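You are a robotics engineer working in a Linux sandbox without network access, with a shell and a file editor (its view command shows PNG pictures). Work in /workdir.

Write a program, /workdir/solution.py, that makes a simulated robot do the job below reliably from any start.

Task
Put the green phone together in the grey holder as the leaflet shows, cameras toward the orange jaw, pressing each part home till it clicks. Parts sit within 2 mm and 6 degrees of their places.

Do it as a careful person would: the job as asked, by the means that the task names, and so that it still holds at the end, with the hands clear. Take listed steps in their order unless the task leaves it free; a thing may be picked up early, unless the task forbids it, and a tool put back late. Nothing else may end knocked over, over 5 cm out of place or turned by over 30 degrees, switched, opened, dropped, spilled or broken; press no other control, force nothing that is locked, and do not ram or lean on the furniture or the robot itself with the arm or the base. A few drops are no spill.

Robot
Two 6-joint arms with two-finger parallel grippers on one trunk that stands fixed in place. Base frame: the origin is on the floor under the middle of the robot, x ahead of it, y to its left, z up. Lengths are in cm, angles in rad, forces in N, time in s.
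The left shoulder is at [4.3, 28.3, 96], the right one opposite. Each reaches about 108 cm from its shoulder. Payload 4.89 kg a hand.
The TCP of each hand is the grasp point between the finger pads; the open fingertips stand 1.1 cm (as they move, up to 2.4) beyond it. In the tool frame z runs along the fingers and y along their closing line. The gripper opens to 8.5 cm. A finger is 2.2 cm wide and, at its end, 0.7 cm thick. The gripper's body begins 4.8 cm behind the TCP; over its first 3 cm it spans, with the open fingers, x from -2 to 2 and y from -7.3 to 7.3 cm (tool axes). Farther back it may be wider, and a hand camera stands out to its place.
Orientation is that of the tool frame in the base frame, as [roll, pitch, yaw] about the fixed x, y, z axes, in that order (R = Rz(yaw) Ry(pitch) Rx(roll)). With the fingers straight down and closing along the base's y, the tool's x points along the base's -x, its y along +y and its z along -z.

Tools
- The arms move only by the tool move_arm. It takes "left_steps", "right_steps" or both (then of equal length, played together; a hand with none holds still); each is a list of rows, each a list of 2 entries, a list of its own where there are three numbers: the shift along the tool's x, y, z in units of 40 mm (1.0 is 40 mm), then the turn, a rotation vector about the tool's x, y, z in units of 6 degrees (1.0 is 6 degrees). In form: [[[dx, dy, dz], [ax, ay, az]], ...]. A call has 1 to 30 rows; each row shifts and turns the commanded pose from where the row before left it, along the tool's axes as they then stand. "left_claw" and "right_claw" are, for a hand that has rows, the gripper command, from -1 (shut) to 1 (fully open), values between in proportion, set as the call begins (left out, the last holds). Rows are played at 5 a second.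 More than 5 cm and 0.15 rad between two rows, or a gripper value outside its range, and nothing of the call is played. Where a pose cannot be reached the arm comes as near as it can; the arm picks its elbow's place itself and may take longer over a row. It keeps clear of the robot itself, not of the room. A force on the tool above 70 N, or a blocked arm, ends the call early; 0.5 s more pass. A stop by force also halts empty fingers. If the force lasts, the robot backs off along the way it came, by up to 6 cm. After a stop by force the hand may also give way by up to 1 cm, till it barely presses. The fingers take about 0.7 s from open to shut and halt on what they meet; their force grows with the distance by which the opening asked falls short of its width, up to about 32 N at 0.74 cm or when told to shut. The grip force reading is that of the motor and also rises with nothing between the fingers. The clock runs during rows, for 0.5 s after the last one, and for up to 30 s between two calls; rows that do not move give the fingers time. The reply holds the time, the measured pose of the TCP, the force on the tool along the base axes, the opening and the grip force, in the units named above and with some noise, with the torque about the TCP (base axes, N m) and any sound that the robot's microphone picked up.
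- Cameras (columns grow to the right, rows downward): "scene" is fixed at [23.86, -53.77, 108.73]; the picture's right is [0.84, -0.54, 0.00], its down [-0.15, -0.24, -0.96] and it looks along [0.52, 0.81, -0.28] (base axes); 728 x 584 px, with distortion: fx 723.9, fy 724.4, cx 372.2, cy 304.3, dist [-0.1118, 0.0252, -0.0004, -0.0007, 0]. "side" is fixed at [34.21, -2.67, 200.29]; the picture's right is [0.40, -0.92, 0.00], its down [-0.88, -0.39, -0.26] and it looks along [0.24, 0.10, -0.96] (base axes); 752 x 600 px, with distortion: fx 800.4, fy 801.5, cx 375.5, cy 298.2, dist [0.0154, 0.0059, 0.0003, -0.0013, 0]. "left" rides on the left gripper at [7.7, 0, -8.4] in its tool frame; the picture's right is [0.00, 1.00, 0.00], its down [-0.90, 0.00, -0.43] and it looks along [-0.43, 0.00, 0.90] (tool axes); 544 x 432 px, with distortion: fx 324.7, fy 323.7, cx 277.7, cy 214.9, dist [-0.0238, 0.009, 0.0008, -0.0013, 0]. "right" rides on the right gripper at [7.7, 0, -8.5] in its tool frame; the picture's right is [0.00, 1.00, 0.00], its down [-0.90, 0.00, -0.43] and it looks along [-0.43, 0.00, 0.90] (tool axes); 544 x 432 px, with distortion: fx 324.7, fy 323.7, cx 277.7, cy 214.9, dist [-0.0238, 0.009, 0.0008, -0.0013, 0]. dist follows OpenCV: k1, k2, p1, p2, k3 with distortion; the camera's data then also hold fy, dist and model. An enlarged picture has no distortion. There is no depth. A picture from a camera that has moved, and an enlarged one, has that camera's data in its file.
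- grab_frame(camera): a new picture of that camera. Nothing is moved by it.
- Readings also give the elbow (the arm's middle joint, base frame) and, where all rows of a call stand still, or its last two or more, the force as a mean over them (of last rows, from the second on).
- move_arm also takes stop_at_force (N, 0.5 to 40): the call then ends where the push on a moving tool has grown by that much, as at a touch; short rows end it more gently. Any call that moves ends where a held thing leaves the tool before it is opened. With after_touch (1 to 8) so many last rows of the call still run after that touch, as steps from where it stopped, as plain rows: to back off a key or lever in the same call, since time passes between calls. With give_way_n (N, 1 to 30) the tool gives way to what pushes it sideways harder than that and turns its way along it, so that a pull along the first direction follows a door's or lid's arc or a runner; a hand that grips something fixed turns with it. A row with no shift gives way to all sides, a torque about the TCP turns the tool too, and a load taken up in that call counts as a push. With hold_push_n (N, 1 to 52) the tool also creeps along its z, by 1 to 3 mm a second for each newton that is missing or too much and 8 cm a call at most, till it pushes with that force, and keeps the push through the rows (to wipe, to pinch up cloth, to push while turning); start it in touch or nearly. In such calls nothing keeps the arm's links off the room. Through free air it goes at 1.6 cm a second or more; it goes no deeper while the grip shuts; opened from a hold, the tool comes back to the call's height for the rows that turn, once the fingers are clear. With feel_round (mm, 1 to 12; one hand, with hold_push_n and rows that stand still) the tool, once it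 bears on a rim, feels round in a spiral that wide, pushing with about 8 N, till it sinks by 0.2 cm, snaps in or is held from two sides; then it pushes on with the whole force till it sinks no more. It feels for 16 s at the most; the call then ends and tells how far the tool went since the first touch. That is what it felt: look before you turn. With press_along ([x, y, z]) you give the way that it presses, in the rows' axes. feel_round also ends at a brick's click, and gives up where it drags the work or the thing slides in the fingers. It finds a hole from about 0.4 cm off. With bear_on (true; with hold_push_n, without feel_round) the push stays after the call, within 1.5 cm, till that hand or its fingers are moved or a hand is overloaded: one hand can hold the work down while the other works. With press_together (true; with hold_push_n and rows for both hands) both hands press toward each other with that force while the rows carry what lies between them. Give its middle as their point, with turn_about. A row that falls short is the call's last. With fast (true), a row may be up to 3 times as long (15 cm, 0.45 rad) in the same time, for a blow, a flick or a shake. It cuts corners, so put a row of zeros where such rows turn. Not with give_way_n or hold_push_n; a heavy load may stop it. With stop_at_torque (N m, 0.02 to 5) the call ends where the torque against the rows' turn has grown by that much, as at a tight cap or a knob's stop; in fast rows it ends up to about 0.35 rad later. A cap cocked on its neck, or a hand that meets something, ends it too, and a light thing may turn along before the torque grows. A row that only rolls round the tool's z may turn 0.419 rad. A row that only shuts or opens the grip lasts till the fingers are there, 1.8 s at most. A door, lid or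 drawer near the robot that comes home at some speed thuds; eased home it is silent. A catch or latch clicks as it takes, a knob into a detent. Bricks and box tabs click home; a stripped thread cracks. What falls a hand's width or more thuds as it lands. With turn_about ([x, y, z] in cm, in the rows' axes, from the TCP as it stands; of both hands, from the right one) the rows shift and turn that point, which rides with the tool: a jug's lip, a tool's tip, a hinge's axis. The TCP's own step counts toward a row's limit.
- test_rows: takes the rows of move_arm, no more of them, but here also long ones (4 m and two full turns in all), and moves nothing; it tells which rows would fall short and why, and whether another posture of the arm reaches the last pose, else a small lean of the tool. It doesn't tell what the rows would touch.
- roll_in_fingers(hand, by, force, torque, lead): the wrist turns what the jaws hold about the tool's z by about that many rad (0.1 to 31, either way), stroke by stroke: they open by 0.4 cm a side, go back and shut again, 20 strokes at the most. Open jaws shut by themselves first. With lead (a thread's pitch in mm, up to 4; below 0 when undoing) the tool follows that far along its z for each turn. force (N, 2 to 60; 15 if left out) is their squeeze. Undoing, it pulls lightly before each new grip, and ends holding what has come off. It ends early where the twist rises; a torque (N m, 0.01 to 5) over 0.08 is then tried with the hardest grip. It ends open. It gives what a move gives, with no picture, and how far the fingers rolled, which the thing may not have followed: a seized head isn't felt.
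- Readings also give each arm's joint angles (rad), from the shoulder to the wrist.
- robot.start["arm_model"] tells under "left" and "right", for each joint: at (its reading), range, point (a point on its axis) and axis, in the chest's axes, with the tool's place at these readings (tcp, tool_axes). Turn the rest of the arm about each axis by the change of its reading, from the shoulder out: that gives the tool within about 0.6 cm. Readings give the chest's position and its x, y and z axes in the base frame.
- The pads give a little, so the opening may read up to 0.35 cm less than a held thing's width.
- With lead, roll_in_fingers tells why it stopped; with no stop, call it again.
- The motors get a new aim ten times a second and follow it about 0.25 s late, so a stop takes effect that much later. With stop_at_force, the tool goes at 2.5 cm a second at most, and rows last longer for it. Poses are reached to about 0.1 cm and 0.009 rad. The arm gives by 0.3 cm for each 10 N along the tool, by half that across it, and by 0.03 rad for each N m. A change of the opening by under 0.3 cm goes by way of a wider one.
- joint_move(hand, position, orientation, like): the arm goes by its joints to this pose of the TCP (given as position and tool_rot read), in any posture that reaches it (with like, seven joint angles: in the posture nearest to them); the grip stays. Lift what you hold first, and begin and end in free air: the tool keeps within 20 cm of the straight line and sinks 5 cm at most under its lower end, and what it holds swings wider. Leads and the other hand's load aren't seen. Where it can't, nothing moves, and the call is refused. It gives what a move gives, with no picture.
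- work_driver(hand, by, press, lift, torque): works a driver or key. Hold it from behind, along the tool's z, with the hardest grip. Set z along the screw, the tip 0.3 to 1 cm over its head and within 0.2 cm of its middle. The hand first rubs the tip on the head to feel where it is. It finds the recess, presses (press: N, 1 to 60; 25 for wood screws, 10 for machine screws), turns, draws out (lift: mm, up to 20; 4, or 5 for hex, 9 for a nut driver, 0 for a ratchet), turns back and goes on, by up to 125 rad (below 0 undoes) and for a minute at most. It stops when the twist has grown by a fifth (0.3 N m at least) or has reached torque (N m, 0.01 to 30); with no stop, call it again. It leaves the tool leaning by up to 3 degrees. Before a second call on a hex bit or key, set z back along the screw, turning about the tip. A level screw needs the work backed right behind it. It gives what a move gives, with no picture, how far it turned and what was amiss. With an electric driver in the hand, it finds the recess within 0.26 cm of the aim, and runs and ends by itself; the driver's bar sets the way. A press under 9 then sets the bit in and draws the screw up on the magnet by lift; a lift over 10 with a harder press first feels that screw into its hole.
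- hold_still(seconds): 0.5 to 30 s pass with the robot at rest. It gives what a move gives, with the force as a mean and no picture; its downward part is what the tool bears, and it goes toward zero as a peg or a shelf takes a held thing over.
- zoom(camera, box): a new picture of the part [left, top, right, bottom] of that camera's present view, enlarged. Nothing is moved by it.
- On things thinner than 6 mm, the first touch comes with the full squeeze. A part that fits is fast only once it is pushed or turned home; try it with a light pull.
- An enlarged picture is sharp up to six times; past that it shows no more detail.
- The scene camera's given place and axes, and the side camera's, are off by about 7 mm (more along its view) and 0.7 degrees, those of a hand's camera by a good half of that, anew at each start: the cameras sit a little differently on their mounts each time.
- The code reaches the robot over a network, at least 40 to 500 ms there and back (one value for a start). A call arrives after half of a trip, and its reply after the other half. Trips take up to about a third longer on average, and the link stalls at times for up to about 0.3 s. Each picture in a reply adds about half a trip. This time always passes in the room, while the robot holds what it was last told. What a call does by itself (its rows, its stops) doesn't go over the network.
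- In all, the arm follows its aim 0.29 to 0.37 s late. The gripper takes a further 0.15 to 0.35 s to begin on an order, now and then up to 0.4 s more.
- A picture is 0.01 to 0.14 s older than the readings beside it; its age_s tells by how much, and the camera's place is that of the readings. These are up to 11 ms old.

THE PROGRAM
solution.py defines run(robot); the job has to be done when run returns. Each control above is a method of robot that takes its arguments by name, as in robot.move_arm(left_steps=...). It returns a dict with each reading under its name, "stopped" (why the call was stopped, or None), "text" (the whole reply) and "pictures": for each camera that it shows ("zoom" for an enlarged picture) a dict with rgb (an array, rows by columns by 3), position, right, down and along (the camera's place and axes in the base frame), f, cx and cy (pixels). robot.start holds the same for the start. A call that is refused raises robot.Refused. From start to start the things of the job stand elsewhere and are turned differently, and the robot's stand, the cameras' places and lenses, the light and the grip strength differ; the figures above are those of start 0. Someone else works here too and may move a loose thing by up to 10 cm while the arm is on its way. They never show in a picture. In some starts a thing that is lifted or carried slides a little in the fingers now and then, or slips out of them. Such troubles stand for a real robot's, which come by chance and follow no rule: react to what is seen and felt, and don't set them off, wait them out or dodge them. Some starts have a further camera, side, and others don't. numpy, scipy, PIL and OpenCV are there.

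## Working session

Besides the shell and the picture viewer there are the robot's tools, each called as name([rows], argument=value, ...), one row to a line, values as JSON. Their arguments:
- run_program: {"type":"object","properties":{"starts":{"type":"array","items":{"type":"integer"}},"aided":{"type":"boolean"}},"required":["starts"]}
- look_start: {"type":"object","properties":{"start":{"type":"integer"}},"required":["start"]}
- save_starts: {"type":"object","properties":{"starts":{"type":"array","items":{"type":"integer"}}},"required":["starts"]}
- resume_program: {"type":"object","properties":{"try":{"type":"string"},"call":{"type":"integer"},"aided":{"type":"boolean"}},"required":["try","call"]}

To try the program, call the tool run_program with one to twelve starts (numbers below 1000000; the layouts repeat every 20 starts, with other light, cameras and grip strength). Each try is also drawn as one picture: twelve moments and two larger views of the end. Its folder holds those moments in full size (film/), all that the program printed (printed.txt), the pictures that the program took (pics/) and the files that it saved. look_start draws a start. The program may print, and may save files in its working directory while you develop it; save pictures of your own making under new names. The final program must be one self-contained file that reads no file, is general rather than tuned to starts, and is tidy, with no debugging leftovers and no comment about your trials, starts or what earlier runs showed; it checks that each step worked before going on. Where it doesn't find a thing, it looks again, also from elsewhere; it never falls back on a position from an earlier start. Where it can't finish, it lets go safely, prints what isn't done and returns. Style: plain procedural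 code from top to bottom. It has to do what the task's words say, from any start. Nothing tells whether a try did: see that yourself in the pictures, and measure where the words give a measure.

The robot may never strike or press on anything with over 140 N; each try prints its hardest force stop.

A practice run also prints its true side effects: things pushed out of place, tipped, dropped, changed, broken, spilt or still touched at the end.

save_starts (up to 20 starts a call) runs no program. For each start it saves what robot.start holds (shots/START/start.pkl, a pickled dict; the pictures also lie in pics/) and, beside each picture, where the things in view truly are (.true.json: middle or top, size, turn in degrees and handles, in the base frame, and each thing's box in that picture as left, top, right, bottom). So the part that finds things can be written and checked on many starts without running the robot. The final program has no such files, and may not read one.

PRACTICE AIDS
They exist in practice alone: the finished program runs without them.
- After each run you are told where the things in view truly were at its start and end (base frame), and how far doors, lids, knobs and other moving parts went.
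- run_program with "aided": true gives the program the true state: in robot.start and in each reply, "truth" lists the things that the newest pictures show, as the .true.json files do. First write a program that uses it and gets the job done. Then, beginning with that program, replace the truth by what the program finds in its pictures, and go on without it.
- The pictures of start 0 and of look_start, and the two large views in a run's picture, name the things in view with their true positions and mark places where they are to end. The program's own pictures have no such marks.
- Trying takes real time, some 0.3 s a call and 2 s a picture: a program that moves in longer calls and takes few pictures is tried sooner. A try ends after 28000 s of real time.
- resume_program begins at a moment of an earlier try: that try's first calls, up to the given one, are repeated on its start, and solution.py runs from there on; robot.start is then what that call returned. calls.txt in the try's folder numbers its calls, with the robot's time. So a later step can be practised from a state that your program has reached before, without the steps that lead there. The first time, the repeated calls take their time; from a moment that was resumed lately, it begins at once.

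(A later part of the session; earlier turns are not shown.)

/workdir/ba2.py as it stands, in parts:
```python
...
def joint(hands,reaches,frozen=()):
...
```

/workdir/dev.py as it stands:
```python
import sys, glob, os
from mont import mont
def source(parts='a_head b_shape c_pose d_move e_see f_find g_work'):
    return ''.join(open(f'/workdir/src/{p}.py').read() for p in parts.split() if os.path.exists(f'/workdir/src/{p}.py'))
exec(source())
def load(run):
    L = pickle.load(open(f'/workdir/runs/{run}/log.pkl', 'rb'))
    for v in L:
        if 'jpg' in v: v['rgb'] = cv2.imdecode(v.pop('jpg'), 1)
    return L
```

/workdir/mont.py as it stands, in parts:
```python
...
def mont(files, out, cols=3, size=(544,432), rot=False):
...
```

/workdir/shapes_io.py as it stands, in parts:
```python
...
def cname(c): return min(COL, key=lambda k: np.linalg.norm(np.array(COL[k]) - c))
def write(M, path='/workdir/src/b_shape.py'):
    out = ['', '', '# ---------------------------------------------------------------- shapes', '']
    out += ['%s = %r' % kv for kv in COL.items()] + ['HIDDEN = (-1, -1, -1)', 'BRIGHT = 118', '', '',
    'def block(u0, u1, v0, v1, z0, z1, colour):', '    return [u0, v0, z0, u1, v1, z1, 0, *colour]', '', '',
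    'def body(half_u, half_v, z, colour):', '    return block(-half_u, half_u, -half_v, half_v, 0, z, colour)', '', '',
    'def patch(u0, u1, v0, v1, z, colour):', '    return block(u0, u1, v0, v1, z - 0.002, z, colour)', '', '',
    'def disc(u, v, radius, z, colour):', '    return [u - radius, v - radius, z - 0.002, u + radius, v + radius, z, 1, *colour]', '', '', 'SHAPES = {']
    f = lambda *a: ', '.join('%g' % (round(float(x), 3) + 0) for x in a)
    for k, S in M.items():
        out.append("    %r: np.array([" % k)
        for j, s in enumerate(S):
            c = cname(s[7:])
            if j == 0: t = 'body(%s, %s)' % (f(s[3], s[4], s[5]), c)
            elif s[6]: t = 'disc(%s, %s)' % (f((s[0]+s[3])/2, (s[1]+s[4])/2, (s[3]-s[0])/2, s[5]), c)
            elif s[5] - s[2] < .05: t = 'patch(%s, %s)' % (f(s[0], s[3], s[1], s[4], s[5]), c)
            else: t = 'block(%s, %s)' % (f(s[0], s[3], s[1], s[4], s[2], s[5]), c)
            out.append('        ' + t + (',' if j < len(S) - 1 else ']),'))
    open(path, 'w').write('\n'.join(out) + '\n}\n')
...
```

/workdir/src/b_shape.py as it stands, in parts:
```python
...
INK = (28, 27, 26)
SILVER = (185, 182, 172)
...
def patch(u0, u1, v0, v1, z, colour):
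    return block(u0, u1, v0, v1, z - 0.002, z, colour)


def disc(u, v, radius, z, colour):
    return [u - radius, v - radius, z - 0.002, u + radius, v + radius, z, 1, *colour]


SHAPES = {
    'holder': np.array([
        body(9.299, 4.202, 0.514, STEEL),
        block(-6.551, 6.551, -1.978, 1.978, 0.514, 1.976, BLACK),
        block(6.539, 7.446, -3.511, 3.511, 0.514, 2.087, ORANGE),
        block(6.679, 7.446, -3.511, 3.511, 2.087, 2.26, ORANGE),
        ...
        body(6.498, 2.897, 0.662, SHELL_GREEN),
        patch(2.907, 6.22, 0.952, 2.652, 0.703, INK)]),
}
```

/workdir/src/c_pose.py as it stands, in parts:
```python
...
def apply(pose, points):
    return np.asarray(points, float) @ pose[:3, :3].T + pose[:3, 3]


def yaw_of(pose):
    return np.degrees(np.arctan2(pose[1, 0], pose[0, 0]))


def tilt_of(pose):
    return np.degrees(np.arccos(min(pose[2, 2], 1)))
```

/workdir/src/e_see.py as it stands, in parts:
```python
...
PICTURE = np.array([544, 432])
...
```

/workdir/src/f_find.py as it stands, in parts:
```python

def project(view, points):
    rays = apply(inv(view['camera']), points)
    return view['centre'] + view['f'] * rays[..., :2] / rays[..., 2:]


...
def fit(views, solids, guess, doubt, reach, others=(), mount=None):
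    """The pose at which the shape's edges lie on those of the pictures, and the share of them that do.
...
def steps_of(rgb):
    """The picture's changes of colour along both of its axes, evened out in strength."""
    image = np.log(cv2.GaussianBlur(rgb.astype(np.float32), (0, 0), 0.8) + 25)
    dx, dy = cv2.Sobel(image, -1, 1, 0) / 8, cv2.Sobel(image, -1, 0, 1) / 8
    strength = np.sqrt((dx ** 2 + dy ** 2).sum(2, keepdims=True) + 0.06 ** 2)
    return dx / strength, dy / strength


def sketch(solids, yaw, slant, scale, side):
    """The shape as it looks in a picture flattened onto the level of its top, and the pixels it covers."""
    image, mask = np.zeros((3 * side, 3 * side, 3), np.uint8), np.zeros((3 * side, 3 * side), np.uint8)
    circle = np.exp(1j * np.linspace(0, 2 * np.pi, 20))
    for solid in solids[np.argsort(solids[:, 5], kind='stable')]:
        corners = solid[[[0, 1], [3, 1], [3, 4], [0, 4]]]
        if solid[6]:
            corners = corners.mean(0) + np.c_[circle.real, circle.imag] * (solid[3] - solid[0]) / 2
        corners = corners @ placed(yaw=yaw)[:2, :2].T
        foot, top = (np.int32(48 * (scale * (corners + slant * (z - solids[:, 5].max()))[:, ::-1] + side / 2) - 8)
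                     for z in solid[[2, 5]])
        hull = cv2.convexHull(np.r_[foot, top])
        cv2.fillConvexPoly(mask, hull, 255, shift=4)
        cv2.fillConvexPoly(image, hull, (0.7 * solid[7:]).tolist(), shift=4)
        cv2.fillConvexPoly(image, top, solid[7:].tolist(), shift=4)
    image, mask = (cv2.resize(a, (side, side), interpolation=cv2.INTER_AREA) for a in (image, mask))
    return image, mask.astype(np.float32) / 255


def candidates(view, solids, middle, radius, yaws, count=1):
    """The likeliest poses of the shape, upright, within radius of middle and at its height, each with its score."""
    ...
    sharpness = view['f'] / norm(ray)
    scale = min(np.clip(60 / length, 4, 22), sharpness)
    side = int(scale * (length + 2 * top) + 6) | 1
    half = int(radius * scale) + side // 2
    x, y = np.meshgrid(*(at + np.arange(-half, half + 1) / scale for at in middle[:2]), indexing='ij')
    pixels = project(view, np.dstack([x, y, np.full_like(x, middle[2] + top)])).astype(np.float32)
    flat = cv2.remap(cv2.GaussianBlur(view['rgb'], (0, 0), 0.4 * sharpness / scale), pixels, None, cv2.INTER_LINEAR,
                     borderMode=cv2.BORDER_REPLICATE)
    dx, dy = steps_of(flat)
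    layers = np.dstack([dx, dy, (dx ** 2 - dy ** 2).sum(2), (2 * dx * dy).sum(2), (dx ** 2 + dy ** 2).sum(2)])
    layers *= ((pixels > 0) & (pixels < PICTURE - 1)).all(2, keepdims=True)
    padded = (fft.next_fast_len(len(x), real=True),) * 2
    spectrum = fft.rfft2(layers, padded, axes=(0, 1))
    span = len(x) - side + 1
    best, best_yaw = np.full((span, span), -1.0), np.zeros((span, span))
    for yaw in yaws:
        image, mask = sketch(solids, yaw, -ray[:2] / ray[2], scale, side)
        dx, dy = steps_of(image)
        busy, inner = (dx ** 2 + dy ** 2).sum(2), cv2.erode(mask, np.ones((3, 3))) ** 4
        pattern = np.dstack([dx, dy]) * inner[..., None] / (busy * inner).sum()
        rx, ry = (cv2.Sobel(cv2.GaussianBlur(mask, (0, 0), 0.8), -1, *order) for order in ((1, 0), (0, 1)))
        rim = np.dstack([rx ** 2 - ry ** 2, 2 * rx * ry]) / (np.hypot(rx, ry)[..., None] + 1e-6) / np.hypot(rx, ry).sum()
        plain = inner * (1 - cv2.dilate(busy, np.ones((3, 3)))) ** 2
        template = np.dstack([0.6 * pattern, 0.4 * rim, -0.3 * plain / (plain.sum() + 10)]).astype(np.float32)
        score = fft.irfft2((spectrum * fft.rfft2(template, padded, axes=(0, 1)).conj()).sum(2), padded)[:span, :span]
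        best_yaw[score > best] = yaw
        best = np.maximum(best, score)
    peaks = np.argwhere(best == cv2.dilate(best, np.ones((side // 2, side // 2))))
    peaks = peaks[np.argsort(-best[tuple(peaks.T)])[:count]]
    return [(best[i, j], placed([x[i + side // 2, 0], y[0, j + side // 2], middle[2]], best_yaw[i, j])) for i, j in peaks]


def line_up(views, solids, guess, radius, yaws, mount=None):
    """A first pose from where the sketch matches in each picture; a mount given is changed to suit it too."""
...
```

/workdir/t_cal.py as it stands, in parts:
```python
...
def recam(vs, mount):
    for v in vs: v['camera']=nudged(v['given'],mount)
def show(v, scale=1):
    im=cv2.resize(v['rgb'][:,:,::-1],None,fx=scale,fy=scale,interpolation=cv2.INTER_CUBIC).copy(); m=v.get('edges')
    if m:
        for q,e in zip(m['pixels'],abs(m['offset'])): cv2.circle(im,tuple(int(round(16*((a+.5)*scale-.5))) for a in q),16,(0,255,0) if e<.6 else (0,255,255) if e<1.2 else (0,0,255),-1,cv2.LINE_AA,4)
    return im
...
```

View /workdir/my/t.png

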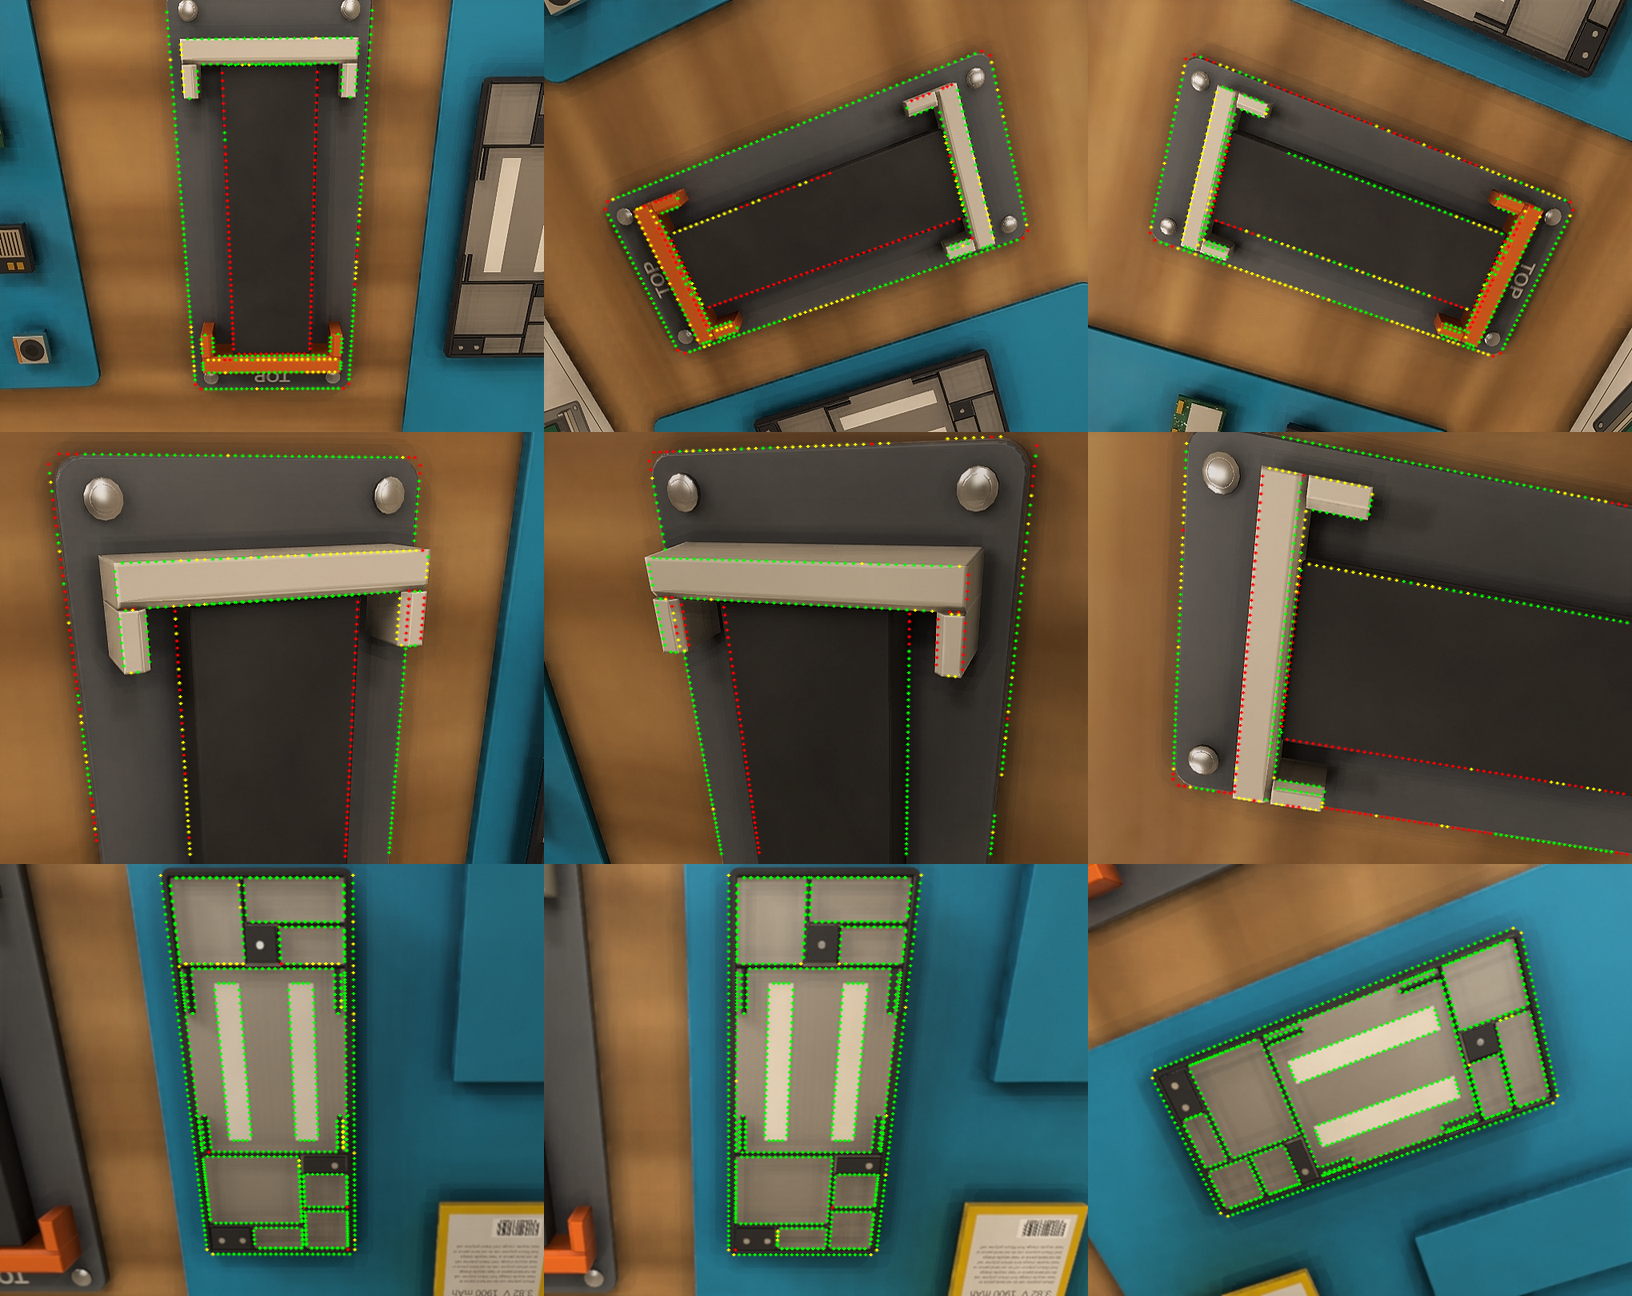

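```bash
cd /workdir; sed -i "s/T=v\['truth'\]; mat=.*/T=v['truth']; H=[w['truth'] for w in L if w['tag']=='holder'][0]; mat=dict(centre=H+([-1,18,0] if v['tag']=='large mat' else [-4,-16,0]))/" t_find.py; python3 t_find.py
```

```text
017_start36 large mat frame r0 0.76/0.31 d0.1 y4 0.6s | battery r0 0.72/0.37 d0.0 y4 1.0s | back sh r0 0.45/0.38 d0.1 y4 0.3s
017_start36 small mat main bo r0 0.73/0.40 d0.0 y-2 1.6s | main ca r0 0.73/0.34 d0.1 y-2 2.2s | earpiec r0 0.84/0.47 d0.1 y-2 1.6s | wide ca r0 0.71/0.33 d0.1 y-2 1.8s | usb boa r0 0.62/0.28 d0.0 y-2 1.8s | vibrati r0 0.81/0.31 d0.1 y-2 1.9s | loudspe r0 0.73/0.35 d0.1 y-2 1.9s | board c r0 0.90/0.40 d0.0 y-2 1.3s | port co r1 0.51/0.53 d0.1 y-2 1.6s
017_start39 large mat frame r0 0.87/0.24 d0.2 y0 0.5s | battery r0 0.79/0.39 d0.1 y0 0.6s | back sh r9 0.44/0.32 d13.7 y-82 0.3s
017_start39 small mat main bo r0 0.72/0.38 d0.0 y3 1.5s | main ca r0 0.74/0.32 d0.0 y3 1.8s | earpiec r0 0.82/0.56 d0.1 y3 1.7s | wide ca r0 0.74/0.35 d0.1 y3 1.7s | usb boa r0 0.52/0.45 d0.1 y3 1.7s | vibrati r0 0.81/0.39 d0.1 y3 1.6s | loudspe r0 0.70/0.33 d0.1 y3 1.7s | board c r0 0.83/0.44 d0.1 y3 1.1s | port co r0 0.85/0.51 d0.1 y3 1.8s
017_start37 large mat frame r0 0.90/0.25 d0.1 y0 0.5s | battery r0 0.82/0.37 d0.1 y0 0.6s | back sh r9 0.41/0.40 d5.9 y0 0.3s
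017_start37 small mat main bo r0 0.77/0.42 d0.0 y-1 1.3s | main ca r0 0.76/0.33 d0.1 y-1 1.8s | earpiec r0 0.84/0.57 d0.1 y-1 1.8s | wide ca r0 0.74/0.33 d0.1 y-1 1.8s | usb boa r0 0.64/0.50 d0.1 y-1 1.9s | vibrati r0 0.85/0.42 d0.0 y-1 1.8s | loudspe r0 0.75/0.34 d0.1 y-1 1.9s | board c r0 0.91/0.43 d0.1 y-1 1.4s | port co r0 0.94/0.55 d0.0 y-1 1.8s
017_start29 large mat frame r0 0.74/0.32 d0.2 y-4 0.4s | battery r0 0.71/0.40 d0.0 y-4 0.6s | back sh r0 0.48/0.47 d0.2 y-4 0.3s
017_start29 small mat main bo r0 0.67/0.38 d0.0 y-5 1.2s | main ca r0 0.70/0.35 d0.1 y-5 1.6s | earpiec r0 0.80/0.48 d0.0 y-5 1.6s | wide ca r0 0.73/0.34 d0.1 y-5 1.6s | usb boa r0 0.54/0.47 d0.1 y-5 1.8s | vibrati r0 0.73/0.37 d0.1 y-5 1.6s | loudspe r0 0.60/0.33 d0.1 y-5 2.0s | board c r0 0.79/0.45 d0.1 y-5 1.2s | port co r0 0.76/0.52 d0.0 y-5 1.7s
017_start24 large mat frame r0 0.89/0.24 d0.1 y0 0.4s | battery r0 0.82/0.38 d0.1 y0 0.6s | back sh r2 0.28/0.41 d0.5 y8 0.2s
017_start24 small mat main bo r0 0.80/0.42 d0.1 y1 1.0s | main ca r0 0.74/0.34 d0.1 y1 1.5s | earpiec r0 0.87/0.48 d0.0 y1 1.5s | wide ca r0 0.75/0.35 d0.1 y1 1.5s | usb boa r0 0.58/0.50 d0.0 y1 1.5s | vibrati r0 0.82/0.40 d0.1 y1 1.5s | loudspe r0 0.75/0.34 d0.0 y1 1.6s | board c r0 0.93/0.46 d0.1 y1 1.0s | port co r0 0.93/0.53 d0.0 y1 1.6s
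017_start32 large mat frame r0 0.87/0.28 d0.1 y0 0.4s | battery r0 0.81/0.39 d0.1 y0 0.6s | back sh r3 0.26/0.43 d0.4 y-180 0.2s
017_start32 small mat main bo r0 0.76/0.40 d0.1 y-1 1.1s | main ca r0 0.73/0.33 d0.0 y-1 1.5s | earpiec r0 0.83/0.48 d0.1 y-1 1.5s | wide ca r0 0.74/0.35 d0.1 y-1 1.6s | usb boa r0 0.57/0.50 d0.1 y-1 1.9s | vibrati r0 0.85/0.43 d0.0 y-1 1.6s | loudspe r0 0.70/0.31 d0.1 y-1 1.9s | board c r0 0.88/0.43 d0.1 y-1 1.1s | port co r0 0.88/0.51 d0.1 y-1 1.5s
```

View /workdir/my/t.png

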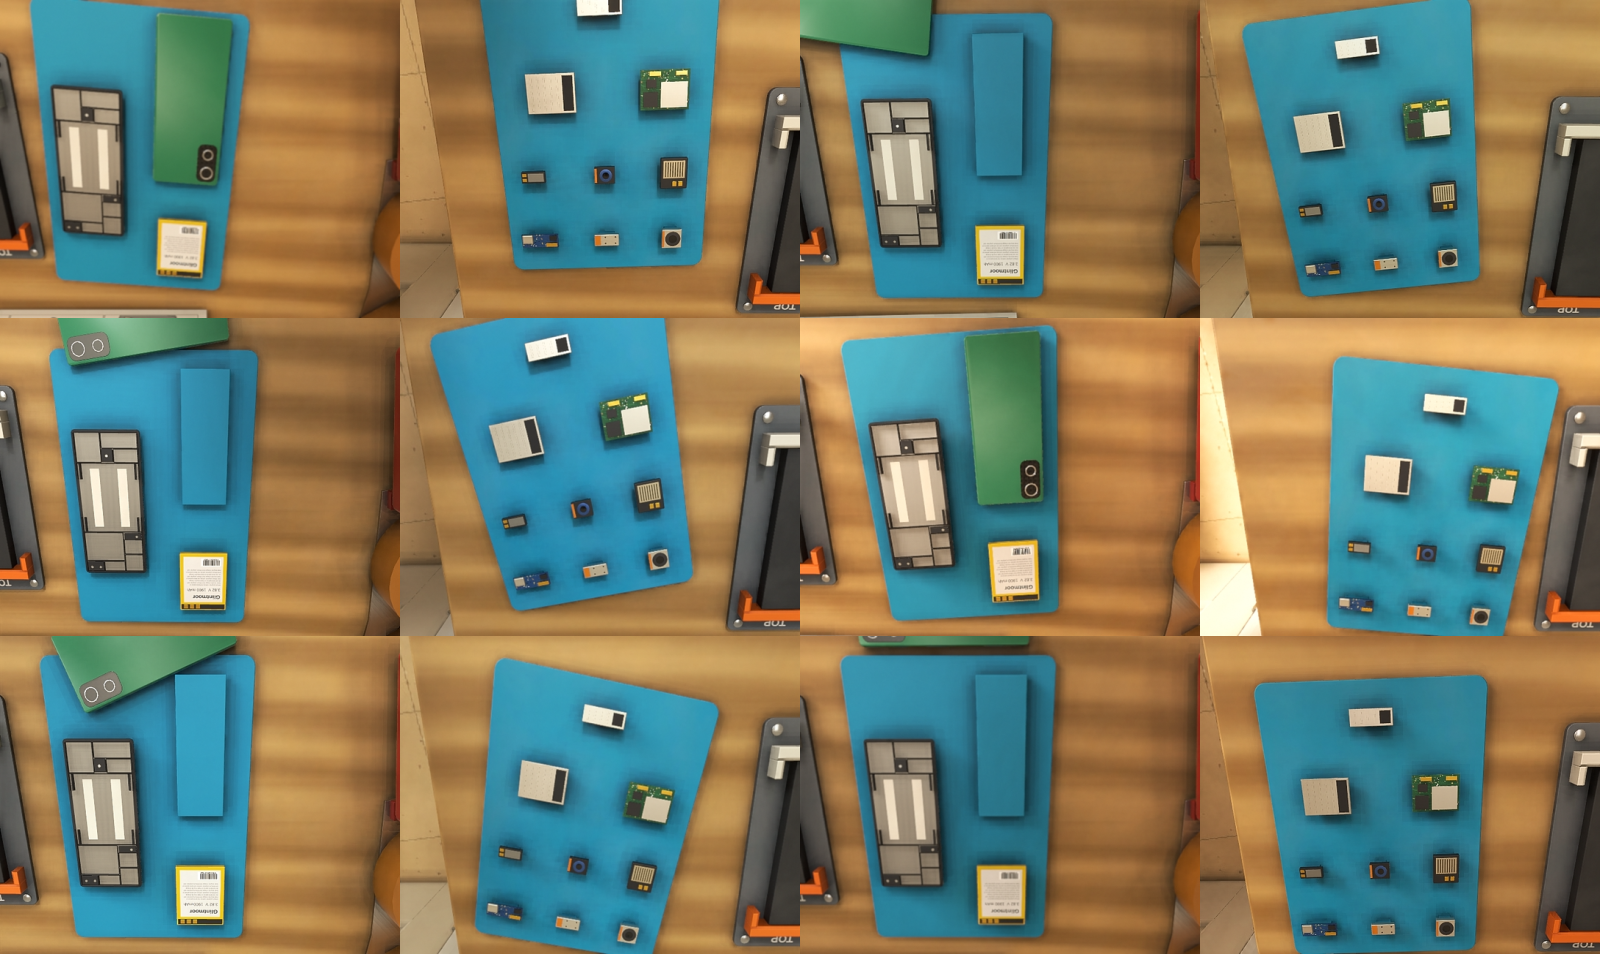

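```bash
cd /workdir; cat > t_shell.py <<'E'
from t_cal import *
hands=pickle.load(open('my/hands.pkl','rb'))
ims=[];fl=[]
for h in hands[:12]:
    for t in h['things']:
        if t['name']=='back shell':
            v=t['views'][0]; recam(t['views'],h['mount']); ims.append(v['rgb'][:,:,::-1].copy())
            u,w=np.meshgrid(np.linspace(2,7,544),np.linspace(3.5,3.5-5*432/544,432))
            px=project(v,apply(t['pose'],np.dstack([u,w,u*0+.70]))).astype(np.float32)
            fl.append(cv2.remap(v['rgb'][:,:,::-1],px,None,cv2.INTER_CUBIC)); print(h['run'],t['pose'][:3,3],yaw_of(t['pose']),tilt_of(t['pose']))
mont(ims+fl,'my/t.png',len(ims),(300,238))
E
python3 t_shell.py; grep -n -A12 "green back shell" runs/016_start1/printed.txt | cut -c1-220 | tail -22
```

```text
017_start36 [84.688 13.923 74.519] -4.111560970792859 0.10733795802896551
017_start39 [72.276 18.557 74.287] 82.2007117265993 3.620595382397258
017_start37 [70.448 20.23  74.245] -81.09460725752051 2.569192642408647
017_start29 [69.493 35.618 74.598] 3.7551869515298044 8.537736462515939e-07
017_start24 [57.077 10.884 74.321] -67.68886067515061 3.70561335945349
017_start32 [59.517 25.808 73.991] -89.69906790081349 0.06081053880313717
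173-up l t 378.3 at [62.44 20.45 79.22] err [-0.14  0.09  0.1 ] F [0.02 0.24 0.28] M [-0.03, 0.01, 0.02] w 5.79 24.0 
174:held green back shell [62.378 20.536 77.287] [0.41 1.22 0.01] tool [-0.057  0.08  -1.934] n 114 172
175-above (5) l t 386.1 at [70.   -0.1  78.81] err [-0.01 -0.01 -0.  ] F [ 0.5  1.  -0.6] M [0.02, 0.04, -0.01] w 5.79 23.9 
176-touch l t 387.5 at [69.98 -0.07 78.62] err [-0.07  0.08  0.68] F [0.6 1.3 0.9] M [0.02, 0.05, -0.07] w 5.79 24.2 stopped in row 4 (left hand): 
177-   part over its place [-0.036  0.024  0.41 ]
178-press held l t 388.9 at [69.97 -0.03 78.57] err [-0.01  0.04  0.75] F [1.1 2.1 1.4] M [0.06, 0.1, -0.07] w 5.79 24.2 stopped in row 5 (left hand): 
179-press held l t 390.7 at [69.99  0.01 78.41] err [0.02 0.04 0.64] F [ 1.1  3.1 -0.5] M [-0.24, 0.03, 0.01] w 5.79 24.5 heard: snap | stopped in row 6 (left hand): 
180-   part over its place [-0.03   0.091  0.199]
181-open l t 393.2 at [69.99  0.02 78.41] err [0.   0.01 0.  ] F [-0.06  0.05  0.1 ] M [0.05, -0.02, 0.01] w 6.12 0.1 
182:left green back shell [69.996 -0.017 76.31 ] [ 0.04 -0.08  0.31] tool [-0.075  0.13  -4.209] n 160 174
183-   off [ 0.008 -0.004  0.034]
184-press 3 l t 398.8 at [69.95 -0.1  79.48] err [-0.04 -0.09  0.73] F [ 0.3 -0.3 -0.3] M [0.02, 0.0, -0.01] w 0.02 34.0 stopped in row 7 (left hand): 
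185-   over -0.07
186-press 6 l t 400.2 at [69.95 -0.1  79.48] err [0.  0.  1.2] F [1.1 0.9 0.1] M [0.0, 0.01, -0.01] w 0.02 33.8 stopped in row 4 (left hand): 
187-   over -0.07
188-press 10 l t 401.9 at [69.95 -0.1  79.48] err [0.  0.  1.2] F [0.1 0.  1.2] M [-0.03, -0.01, -0.05] w 0.02 33.8 stopped in row 6 (left hand): 
189-   over -0.07
190-press 15 l t 404.1 at [69.95 -0.11 79.48] err [ 0.   -0.01  1.2 ] F [ 0.6 -1.1  1.4] M [-0.03, 0.01, 0.0] w 0.02 33.8 stopped in row 8 (left hand): 
191-   over -0.07
192:pressed green back shell [69.995 -0.027 76.3  ] [-0.01  0.07  0.33] tool [ 0.035 -0.016 -5.17 ] n 163 174
193-   off [ 0.007 -0.014  0.025]
194:   truth {'name': 'green back shell', 'centre': [70.0, 0.0, 76.8], 'size': [5.8, 13.0, 0.8], 'yaw': -90.0, 'tilt': 0, 'foot_top_z': [76.4, 77.1]}
```

View /workdir/my/t.png

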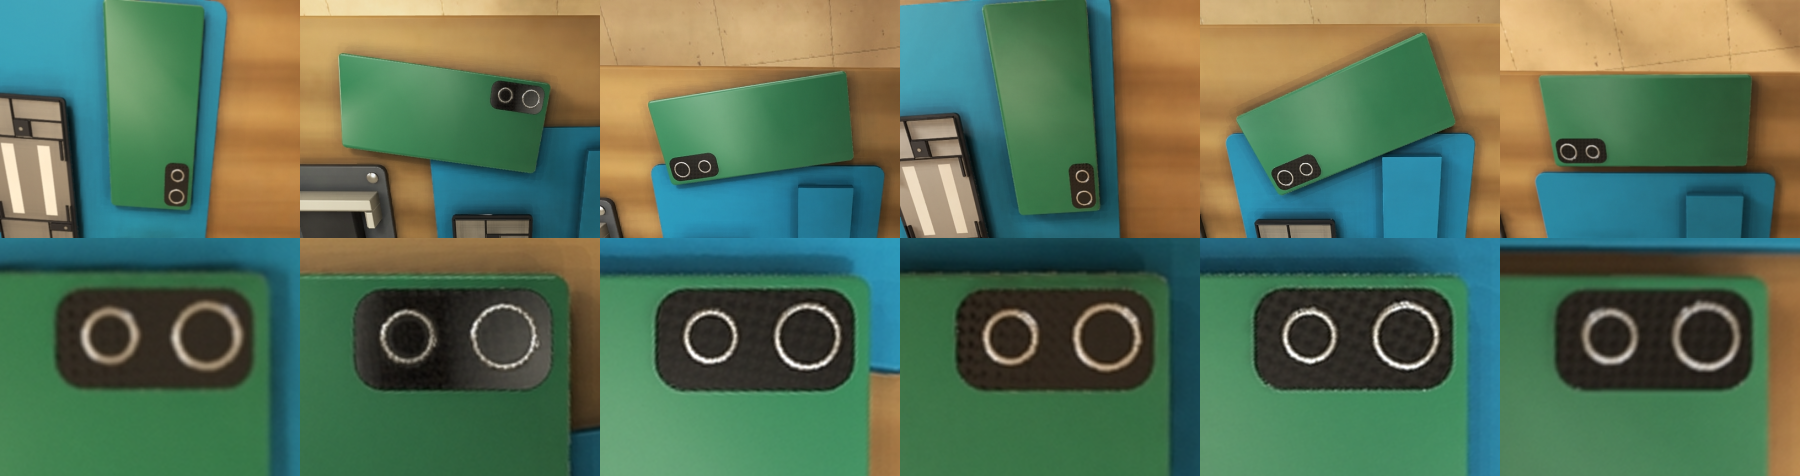

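```bash
cd /workdir; python3 - <<'E'
import re
p='src/b_shape.py'; s=open(p).read()
s=s.replace("""        patch(2.907, 6.22, 0.952, 2.652, 0.703, INK)]),""","""        patch(2.907, 6.22, 0.952, 2.652, 0.703, INK),
        disc(3.83, 1.85, 0.48, 0.706, SILVER),
        disc(3.83, 1.85, 0.38, 0.709, INK),
        disc(5.45, 1.85, 0.59, 0.706, SILVER),
        disc(5.45, 1.85, 0.49, 0.709, INK)]),""")
open(p,'w').write(s)
p='src/f_find.py'; s=open(p).read()
s=s.replace('''def sketch(''','''def tint_of(rgb):
    image = np.log(rgb.astype(np.float32) + 25)
    return image[..., ::2] - image[..., 1:2]


def sketch(''')
s=s.replace('''    dx, dy = steps_of(flat)
    layers = np.dstack([dx, dy, (dx ** 2 - dy ** 2).sum(2), (2 * dx * dy).sum(2), (dx ** 2 + dy ** 2).sum(2)])
    layers *= ((pixels > 0) & (pixels < PICTURE - 1)).all(2, keepdims=True)
''','''    dx, dy = steps_of(flat)
    layers = np.dstack([dx, dy, (dx ** 2 - dy ** 2).sum(2), (2 * dx * dy).sum(2), (dx ** 2 + dy ** 2).sum(2)])
    layers *= ((pixels > 0) & (pixels < PICTURE - 1)).all(2, keepdims=True)
    layers = np.dstack([layers, tint_of(flat), (tint_of(flat) ** 2).sum(2)])
''')
s=s.replace('''        template = np.dstack([0.6 * pattern, 0.4 * rim, -0.3 * plain / (plain.sum() + 10)]).astype(np.float32)
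        score = fft.irfft2((spectrum * fft.rfft2(template, padded, axes=(0, 1)).conj()).sum(2), padded)[:span, :span]
''','''        tint, spread = tint_of(image), TINT * inner[..., None] / inner.sum()
        template = np.dstack([0.6 * pattern, 0.4 * rim, -0.3 * plain / (plain.sum() + 10), 2 * tint * spread, -spread])
        product = spectrum * fft.rfft2(template.astype(np.float32), padded, axes=(0, 1)).conj()
        score = fft.irfft2(product.sum(2), padded)[:span, :span] - (tint ** 2 * spread).sum()
''')
s=s.replace("\n\ndef project(","\nTINT = 0.5\n\ndef project(",1)
open(p,'w').write(s)
E
python3 t_find.py | cut -c1-330
cat > t_shell.py <<'E'
from t_cal import *
hands=pickle.load(open('my/hands.pkl','rb'))
ims=[]
for h in hands[:12]:
    for t in h['things']:
        if t['name']=='back shell':
            vs=t['views']; recam(vs,h['mount']); S=SHAPES['back shell']
            c=candidates(vs[0],S,t['pose'][:3,3],8,range(0,360,6),3)
            T=line_up(vs,S,c[0][1],1.5,yaw_of(c[0][1])+np.arange(-8,9,2)); T0=T
            T,q=fit(vs,S,T,[1,1,1,.1,.1,.1],.4); ims.append(show(vs[0]))
            print(h['run'],[round(a[0],2) for a in c],(inv(t['pose'])@T0)[:3,3],(inv(t['pose'])@T)[:3,3],round(tilt_of(T),1),round(q,2),vs[0]['truth']['tilt'],vs[0]['truth']['foot_top_z'])
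    V=[v for v in load(h['run']) if v['side']==h['side']]
    print('   holder',[round(a[0],2) for a in candidates(V[0],SHAPES['holder'],np.array([80,5,74.]),25,range(0,360,6),2)])
mont(ims,'my/t.png',3)
E
python3 t_shell.py
```

```text
017_start36 large mat frame r0 0.76/0.15 d0.1 y4 0.5s | battery r0 0.68/0.27 d0.0 y4 0.7s | back sh r0 0.46/0.14 d0.2 y4 0.3s
017_start36 small mat main bo r0 0.70/0.30 d0.0 y-2 1.5s | main ca r0 0.72/0.30 d0.1 y-2 2.1s | earpiec r0 0.82/0.41 d0.1 y-2 1.8s | wide ca r0 0.68/0.22 d0.1 y-2 1.9s | usb boa r0 0.57/0.12 d0.0 y-2 1.9s | vibrati r0 0.79/0.23 d0.1 y-2 2.0s | loudspe r0 0.71/0.30 d0.1 y-2 2.1s | board c r0 0.89/0.38 d0.0 y-2 1.3s | port co r1 0
017_start39 large mat frame r0 0.87/0.08 d0.2 y0 0.4s | battery r0 0.77/0.29 d0.1 y0 0.6s | back sh r1 0.16/0.31 d0.2 y-2 0.3s
017_start39 small mat main bo r0 0.70/0.29 d0.0 y3 1.5s | main ca r0 0.72/0.28 d0.0 y3 1.7s | earpiec r0 0.80/0.51 d0.1 y3 1.7s | wide ca r0 0.72/0.22 d0.1 y3 1.7s | usb boa r0 0.47/0.29 d0.1 y3 1.9s | vibrati r0 0.79/0.29 d0.1 y3 1.5s | loudspe r0 0.68/0.27 d0.1 y3 1.8s | board c r0 0.83/0.44 d0.1 y3 1.2s | port co r0 0.85/0.51
017_start37 large mat frame r0 0.90/0.14 d0.1 y0 0.5s | battery r0 0.80/0.27 d0.1 y0 0.6s | back sh r1 0.27/0.28 d0.3 y0 0.4s
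017_start37 small mat main bo r0 0.75/0.32 d0.0 y-1 1.4s | main ca r0 0.75/0.29 d0.1 y-1 2.2s | earpiec r0 0.82/0.53 d0.1 y-1 2.0s | wide ca r0 0.72/0.22 d0.1 y-1 2.4s | usb boa r0 0.60/0.34 d0.1 y-1 2.3s | vibrati r0 0.83/0.31 d0.0 y-1 2.4s | loudspe r0 0.73/0.29 d0.1 y-1 2.7s | board c r0 0.91/0.41 d0.1 y-1 1.4s | port co r0 0
017_start29 large mat frame r0 0.73/0.17 d0.2 y-4 0.5s | battery r0 0.68/0.30 d0.0 y-4 0.6s | back sh r0 0.47/0.15 d0.2 y-4 0.3s
017_start29 small mat main bo r0 0.63/0.27 d0.0 y-5 1.7s | main ca r0 0.67/0.26 d0.1 y-5 2.1s | earpiec r0 0.78/0.43 d0.0 y-5 2.5s | wide ca r0 0.69/0.21 d0.1 y-5 2.2s | usb boa r0 0.47/0.30 d0.1 y-5 2.6s | vibrati r0 0.70/0.28 d0.1 y5 2.2s | loudspe r0 0.57/0.26 d0.1 y-5 2.4s | board c r0 0.78/0.44 d0.1 y-5 1.8s | port co r0 0.
017_start24 large mat frame r0 0.89/0.08 d0.1 y0 0.5s | battery r0 0.81/0.28 d0.1 y0 0.8s | back sh r0 0.28/0.27 d0.1 y-2 0.4s
017_start24 small mat main bo r0 0.78/0.32 d0.1 y1 1.9s | main ca r0 0.73/0.29 d0.1 y1 2.4s | earpiec r0 0.84/0.44 d0.0 y1 2.8s | wide ca r0 0.73/0.23 d0.1 y1 2.6s | usb boa r0 0.54/0.33 d0.0 y1 2.5s | vibrati r0 0.79/0.30 d0.1 y1 2.6s | loudspe r0 0.73/0.28 d0.0 y1 2.6s | board c r0 0.92/0.45 d0.1 y1 2.0s | port co r0 0.93/0.52
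017_start32 large mat frame r0 0.86/0.10 d0.1 y0 0.6s | battery r0 0.79/0.29 d0.1 y0 0.7s | back sh r1 0.16/0.27 d0.1 y0 0.4s
017_start32 small mat main bo r0 0.73/0.29 d0.1 y-1 1.6s | main ca r0 0.72/0.29 d0.0 y-1 2.3s | earpiec r0 0.81/0.43 d0.1 y-1 2.3s | wide ca r0 0.71/0.20 d0.1 y-1 1.9s | usb boa r0 0.52/0.30 d0.1 y-1 2.6s | vibrati r0 0.82/0.34 d0.0 y-1 2.4s | loudspe r0 0.67/0.25 d0.1 y-1 2.6s | board c r0 0.87/0.43 d0.1 y-1 1.6s | port co r0 0
017_start36 [np.float64(0.47)] [ 0. -0.  0.] [-0.001  0.    -0.002] 0.0 0.77 0 [74.6, 75.4]
   holder [np.float64(0.49), np.float64(0.02)]
   holder [np.float64(0.48), np.float64(0.02)]
017_start39 [np.float64(0.4), np.float64(-0.19)] [0. 0. 0.] [-0.003 -0.002 -0.007] 3.7 0.6 3 [74.0, 75.3]
   holder [np.float64(0.54), np.float64(0.11)]
   holder [np.float64(0.48), np.float64(0.08)]
017_start37 [np.float64(0.47), np.float64(0.02), np.float64(0.0)] [ 0.037  0.234 -0.011] [-0.001  0.    -0.001] 2.4 0.81 4 [74.0, 75.3]
   holder [np.float64(0.53), np.float64(0.13)]
   holder [np.float64(0.54), np.float64(0.09)]
017_start29 [np.float64(0.51), np.float64(-0.19)] [0. 0. 0.] [ 0.027  0.009 -0.063] 0.5 0.76 0 [74.6, 75.4]
   holder [np.float64(0.45), np.float64(0.18)]
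   holder [np.float64(0.47), np.float64(0.1)]
017_start24 [np.float64(0.55)] [ 0.09   0.219 -0.015] [ 0.002 -0.    -0.   ] 3.6 0.9 4 [74.0, 75.5]
   holder [np.float64(0.32), np.float64(0.07)]
   holder [np.float64(0.3), np.float64(0.1)]
017_start32 [np.float64(0.49), np.float64(0.07)] [0.001 0.237 0.   ] [ 0.002 -0.006  0.006] 0.4 0.61 0 [74.0, 74.8]
   holder [np.float64(0.47), np.float64(0.16)]
   holder [np.float64(0.48), np.float64(0.09)]
```

View /workdir/my/t.png

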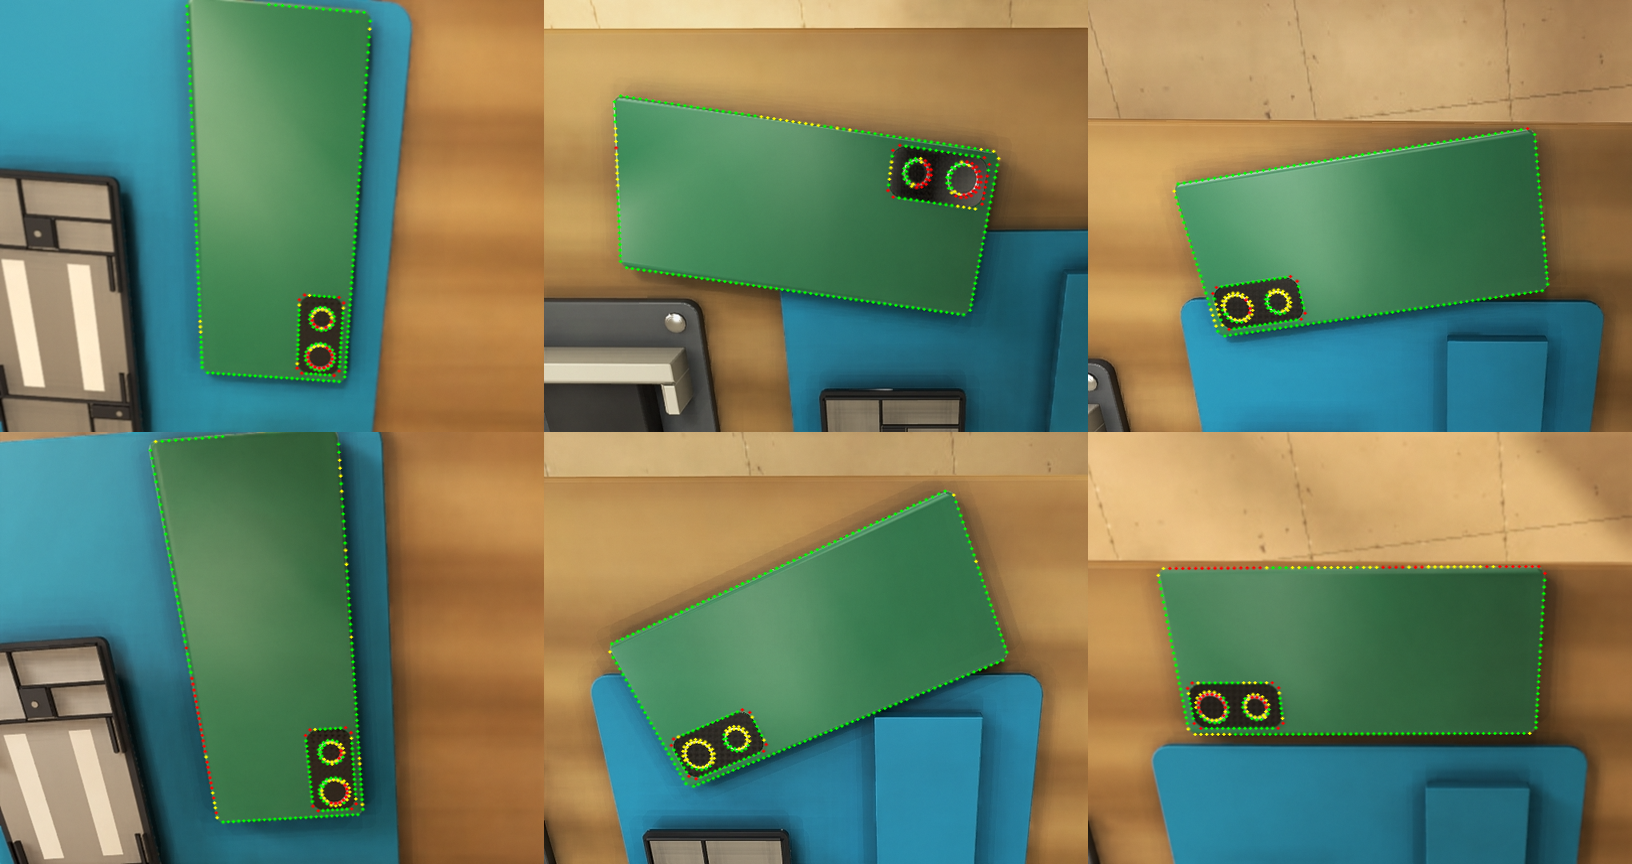

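```bash
cd /workdir; cat > t_shell2.py <<'E'
import ba2
from ba2 import *
hands=pickle.load(open('my/hands.pkl','rb'))
H=[dict(h,things=[t for t in h['things'] if t['name'] in('back shell','frame','battery')]) for h in hands]; H=[h for h in H if h['things']]
f0=ba2.freedom
def fr(name,S):
    F=f0(name,S)
    if name=='back shell':
        c=np.zeros((len(S),6)); c[2:,2]=c[2:,5]=1; F=np.c_[F,c.ravel()]
    return F
ba2.freedom=fr
joint(H,(4,3,3,2,2,2),frozen=[k for k in SHAPES if k!='back shell'])
print(SHAPES['back shell'][:,:6])
for h in H:
    for t in h['things']:
        if t['name']=='back shell': print(h['run'],t['pose'][:3,3],tilt_of(t['pose']),len(t['views']))
E
python3 t_shell2.py | cut -c1-200
```

```text
4 {'frame': (0.14, 0.95), 'batter': (0.14, 0.97), 'back s': (0.37, 0.82)}
3 {'frame': (0.15, 0.95), 'batter': (0.16, 0.97), 'back s': (0.31, 0.94)}
3 {'frame': (0.14, 0.95), 'batter': (0.15, 0.97), 'back s': (0.29, 0.92)}
2 {'frame': (0.14, 0.95), 'batter': (0.15, 0.97), 'back s': (0.29, 0.94)}
2 {'frame': (0.14, 0.95), 'batter': (0.14, 0.97), 'back s': (0.28, 0.92)}
2 {'frame': (0.14, 0.95), 'batter': (0.14, 0.97), 'back s': (0.28, 0.93)}
z [ 0.008  0.011  0.003 -0.001 -0.007  0.007  0.004  0.015] off [0.013 0.011 0.01 ]
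[[-6.499 -2.896  0.     6.499  2.896  0.663]
 [ 2.908  0.951  0.705  6.22   2.651  0.707]
 [ 3.358  1.396  0.764  4.268  2.306  0.766]
 [ 3.447  1.487  0.767  4.169  2.209  0.769]
 [ 4.864  1.297  0.764  5.974  2.407  0.766]
 [ 4.954  1.388  0.767  5.875  2.309  0.769]]
017_start36 [84.651 13.92  74.608] 0.0 2
017_start39 [72.283 18.555 74.282] 3.9808216339364852 2
017_start37 [70.449 20.221 74.254] 2.931926325350635 2
017_start29 [69.48  35.623 74.599] 0.0 2
017_start24 [57.07  10.874 74.319] 3.832659110356496 2
017_start32 [59.531 25.805 73.992] 0.15131540090090595 2
old [62.469 20.412 74.604] 0.0 10
```

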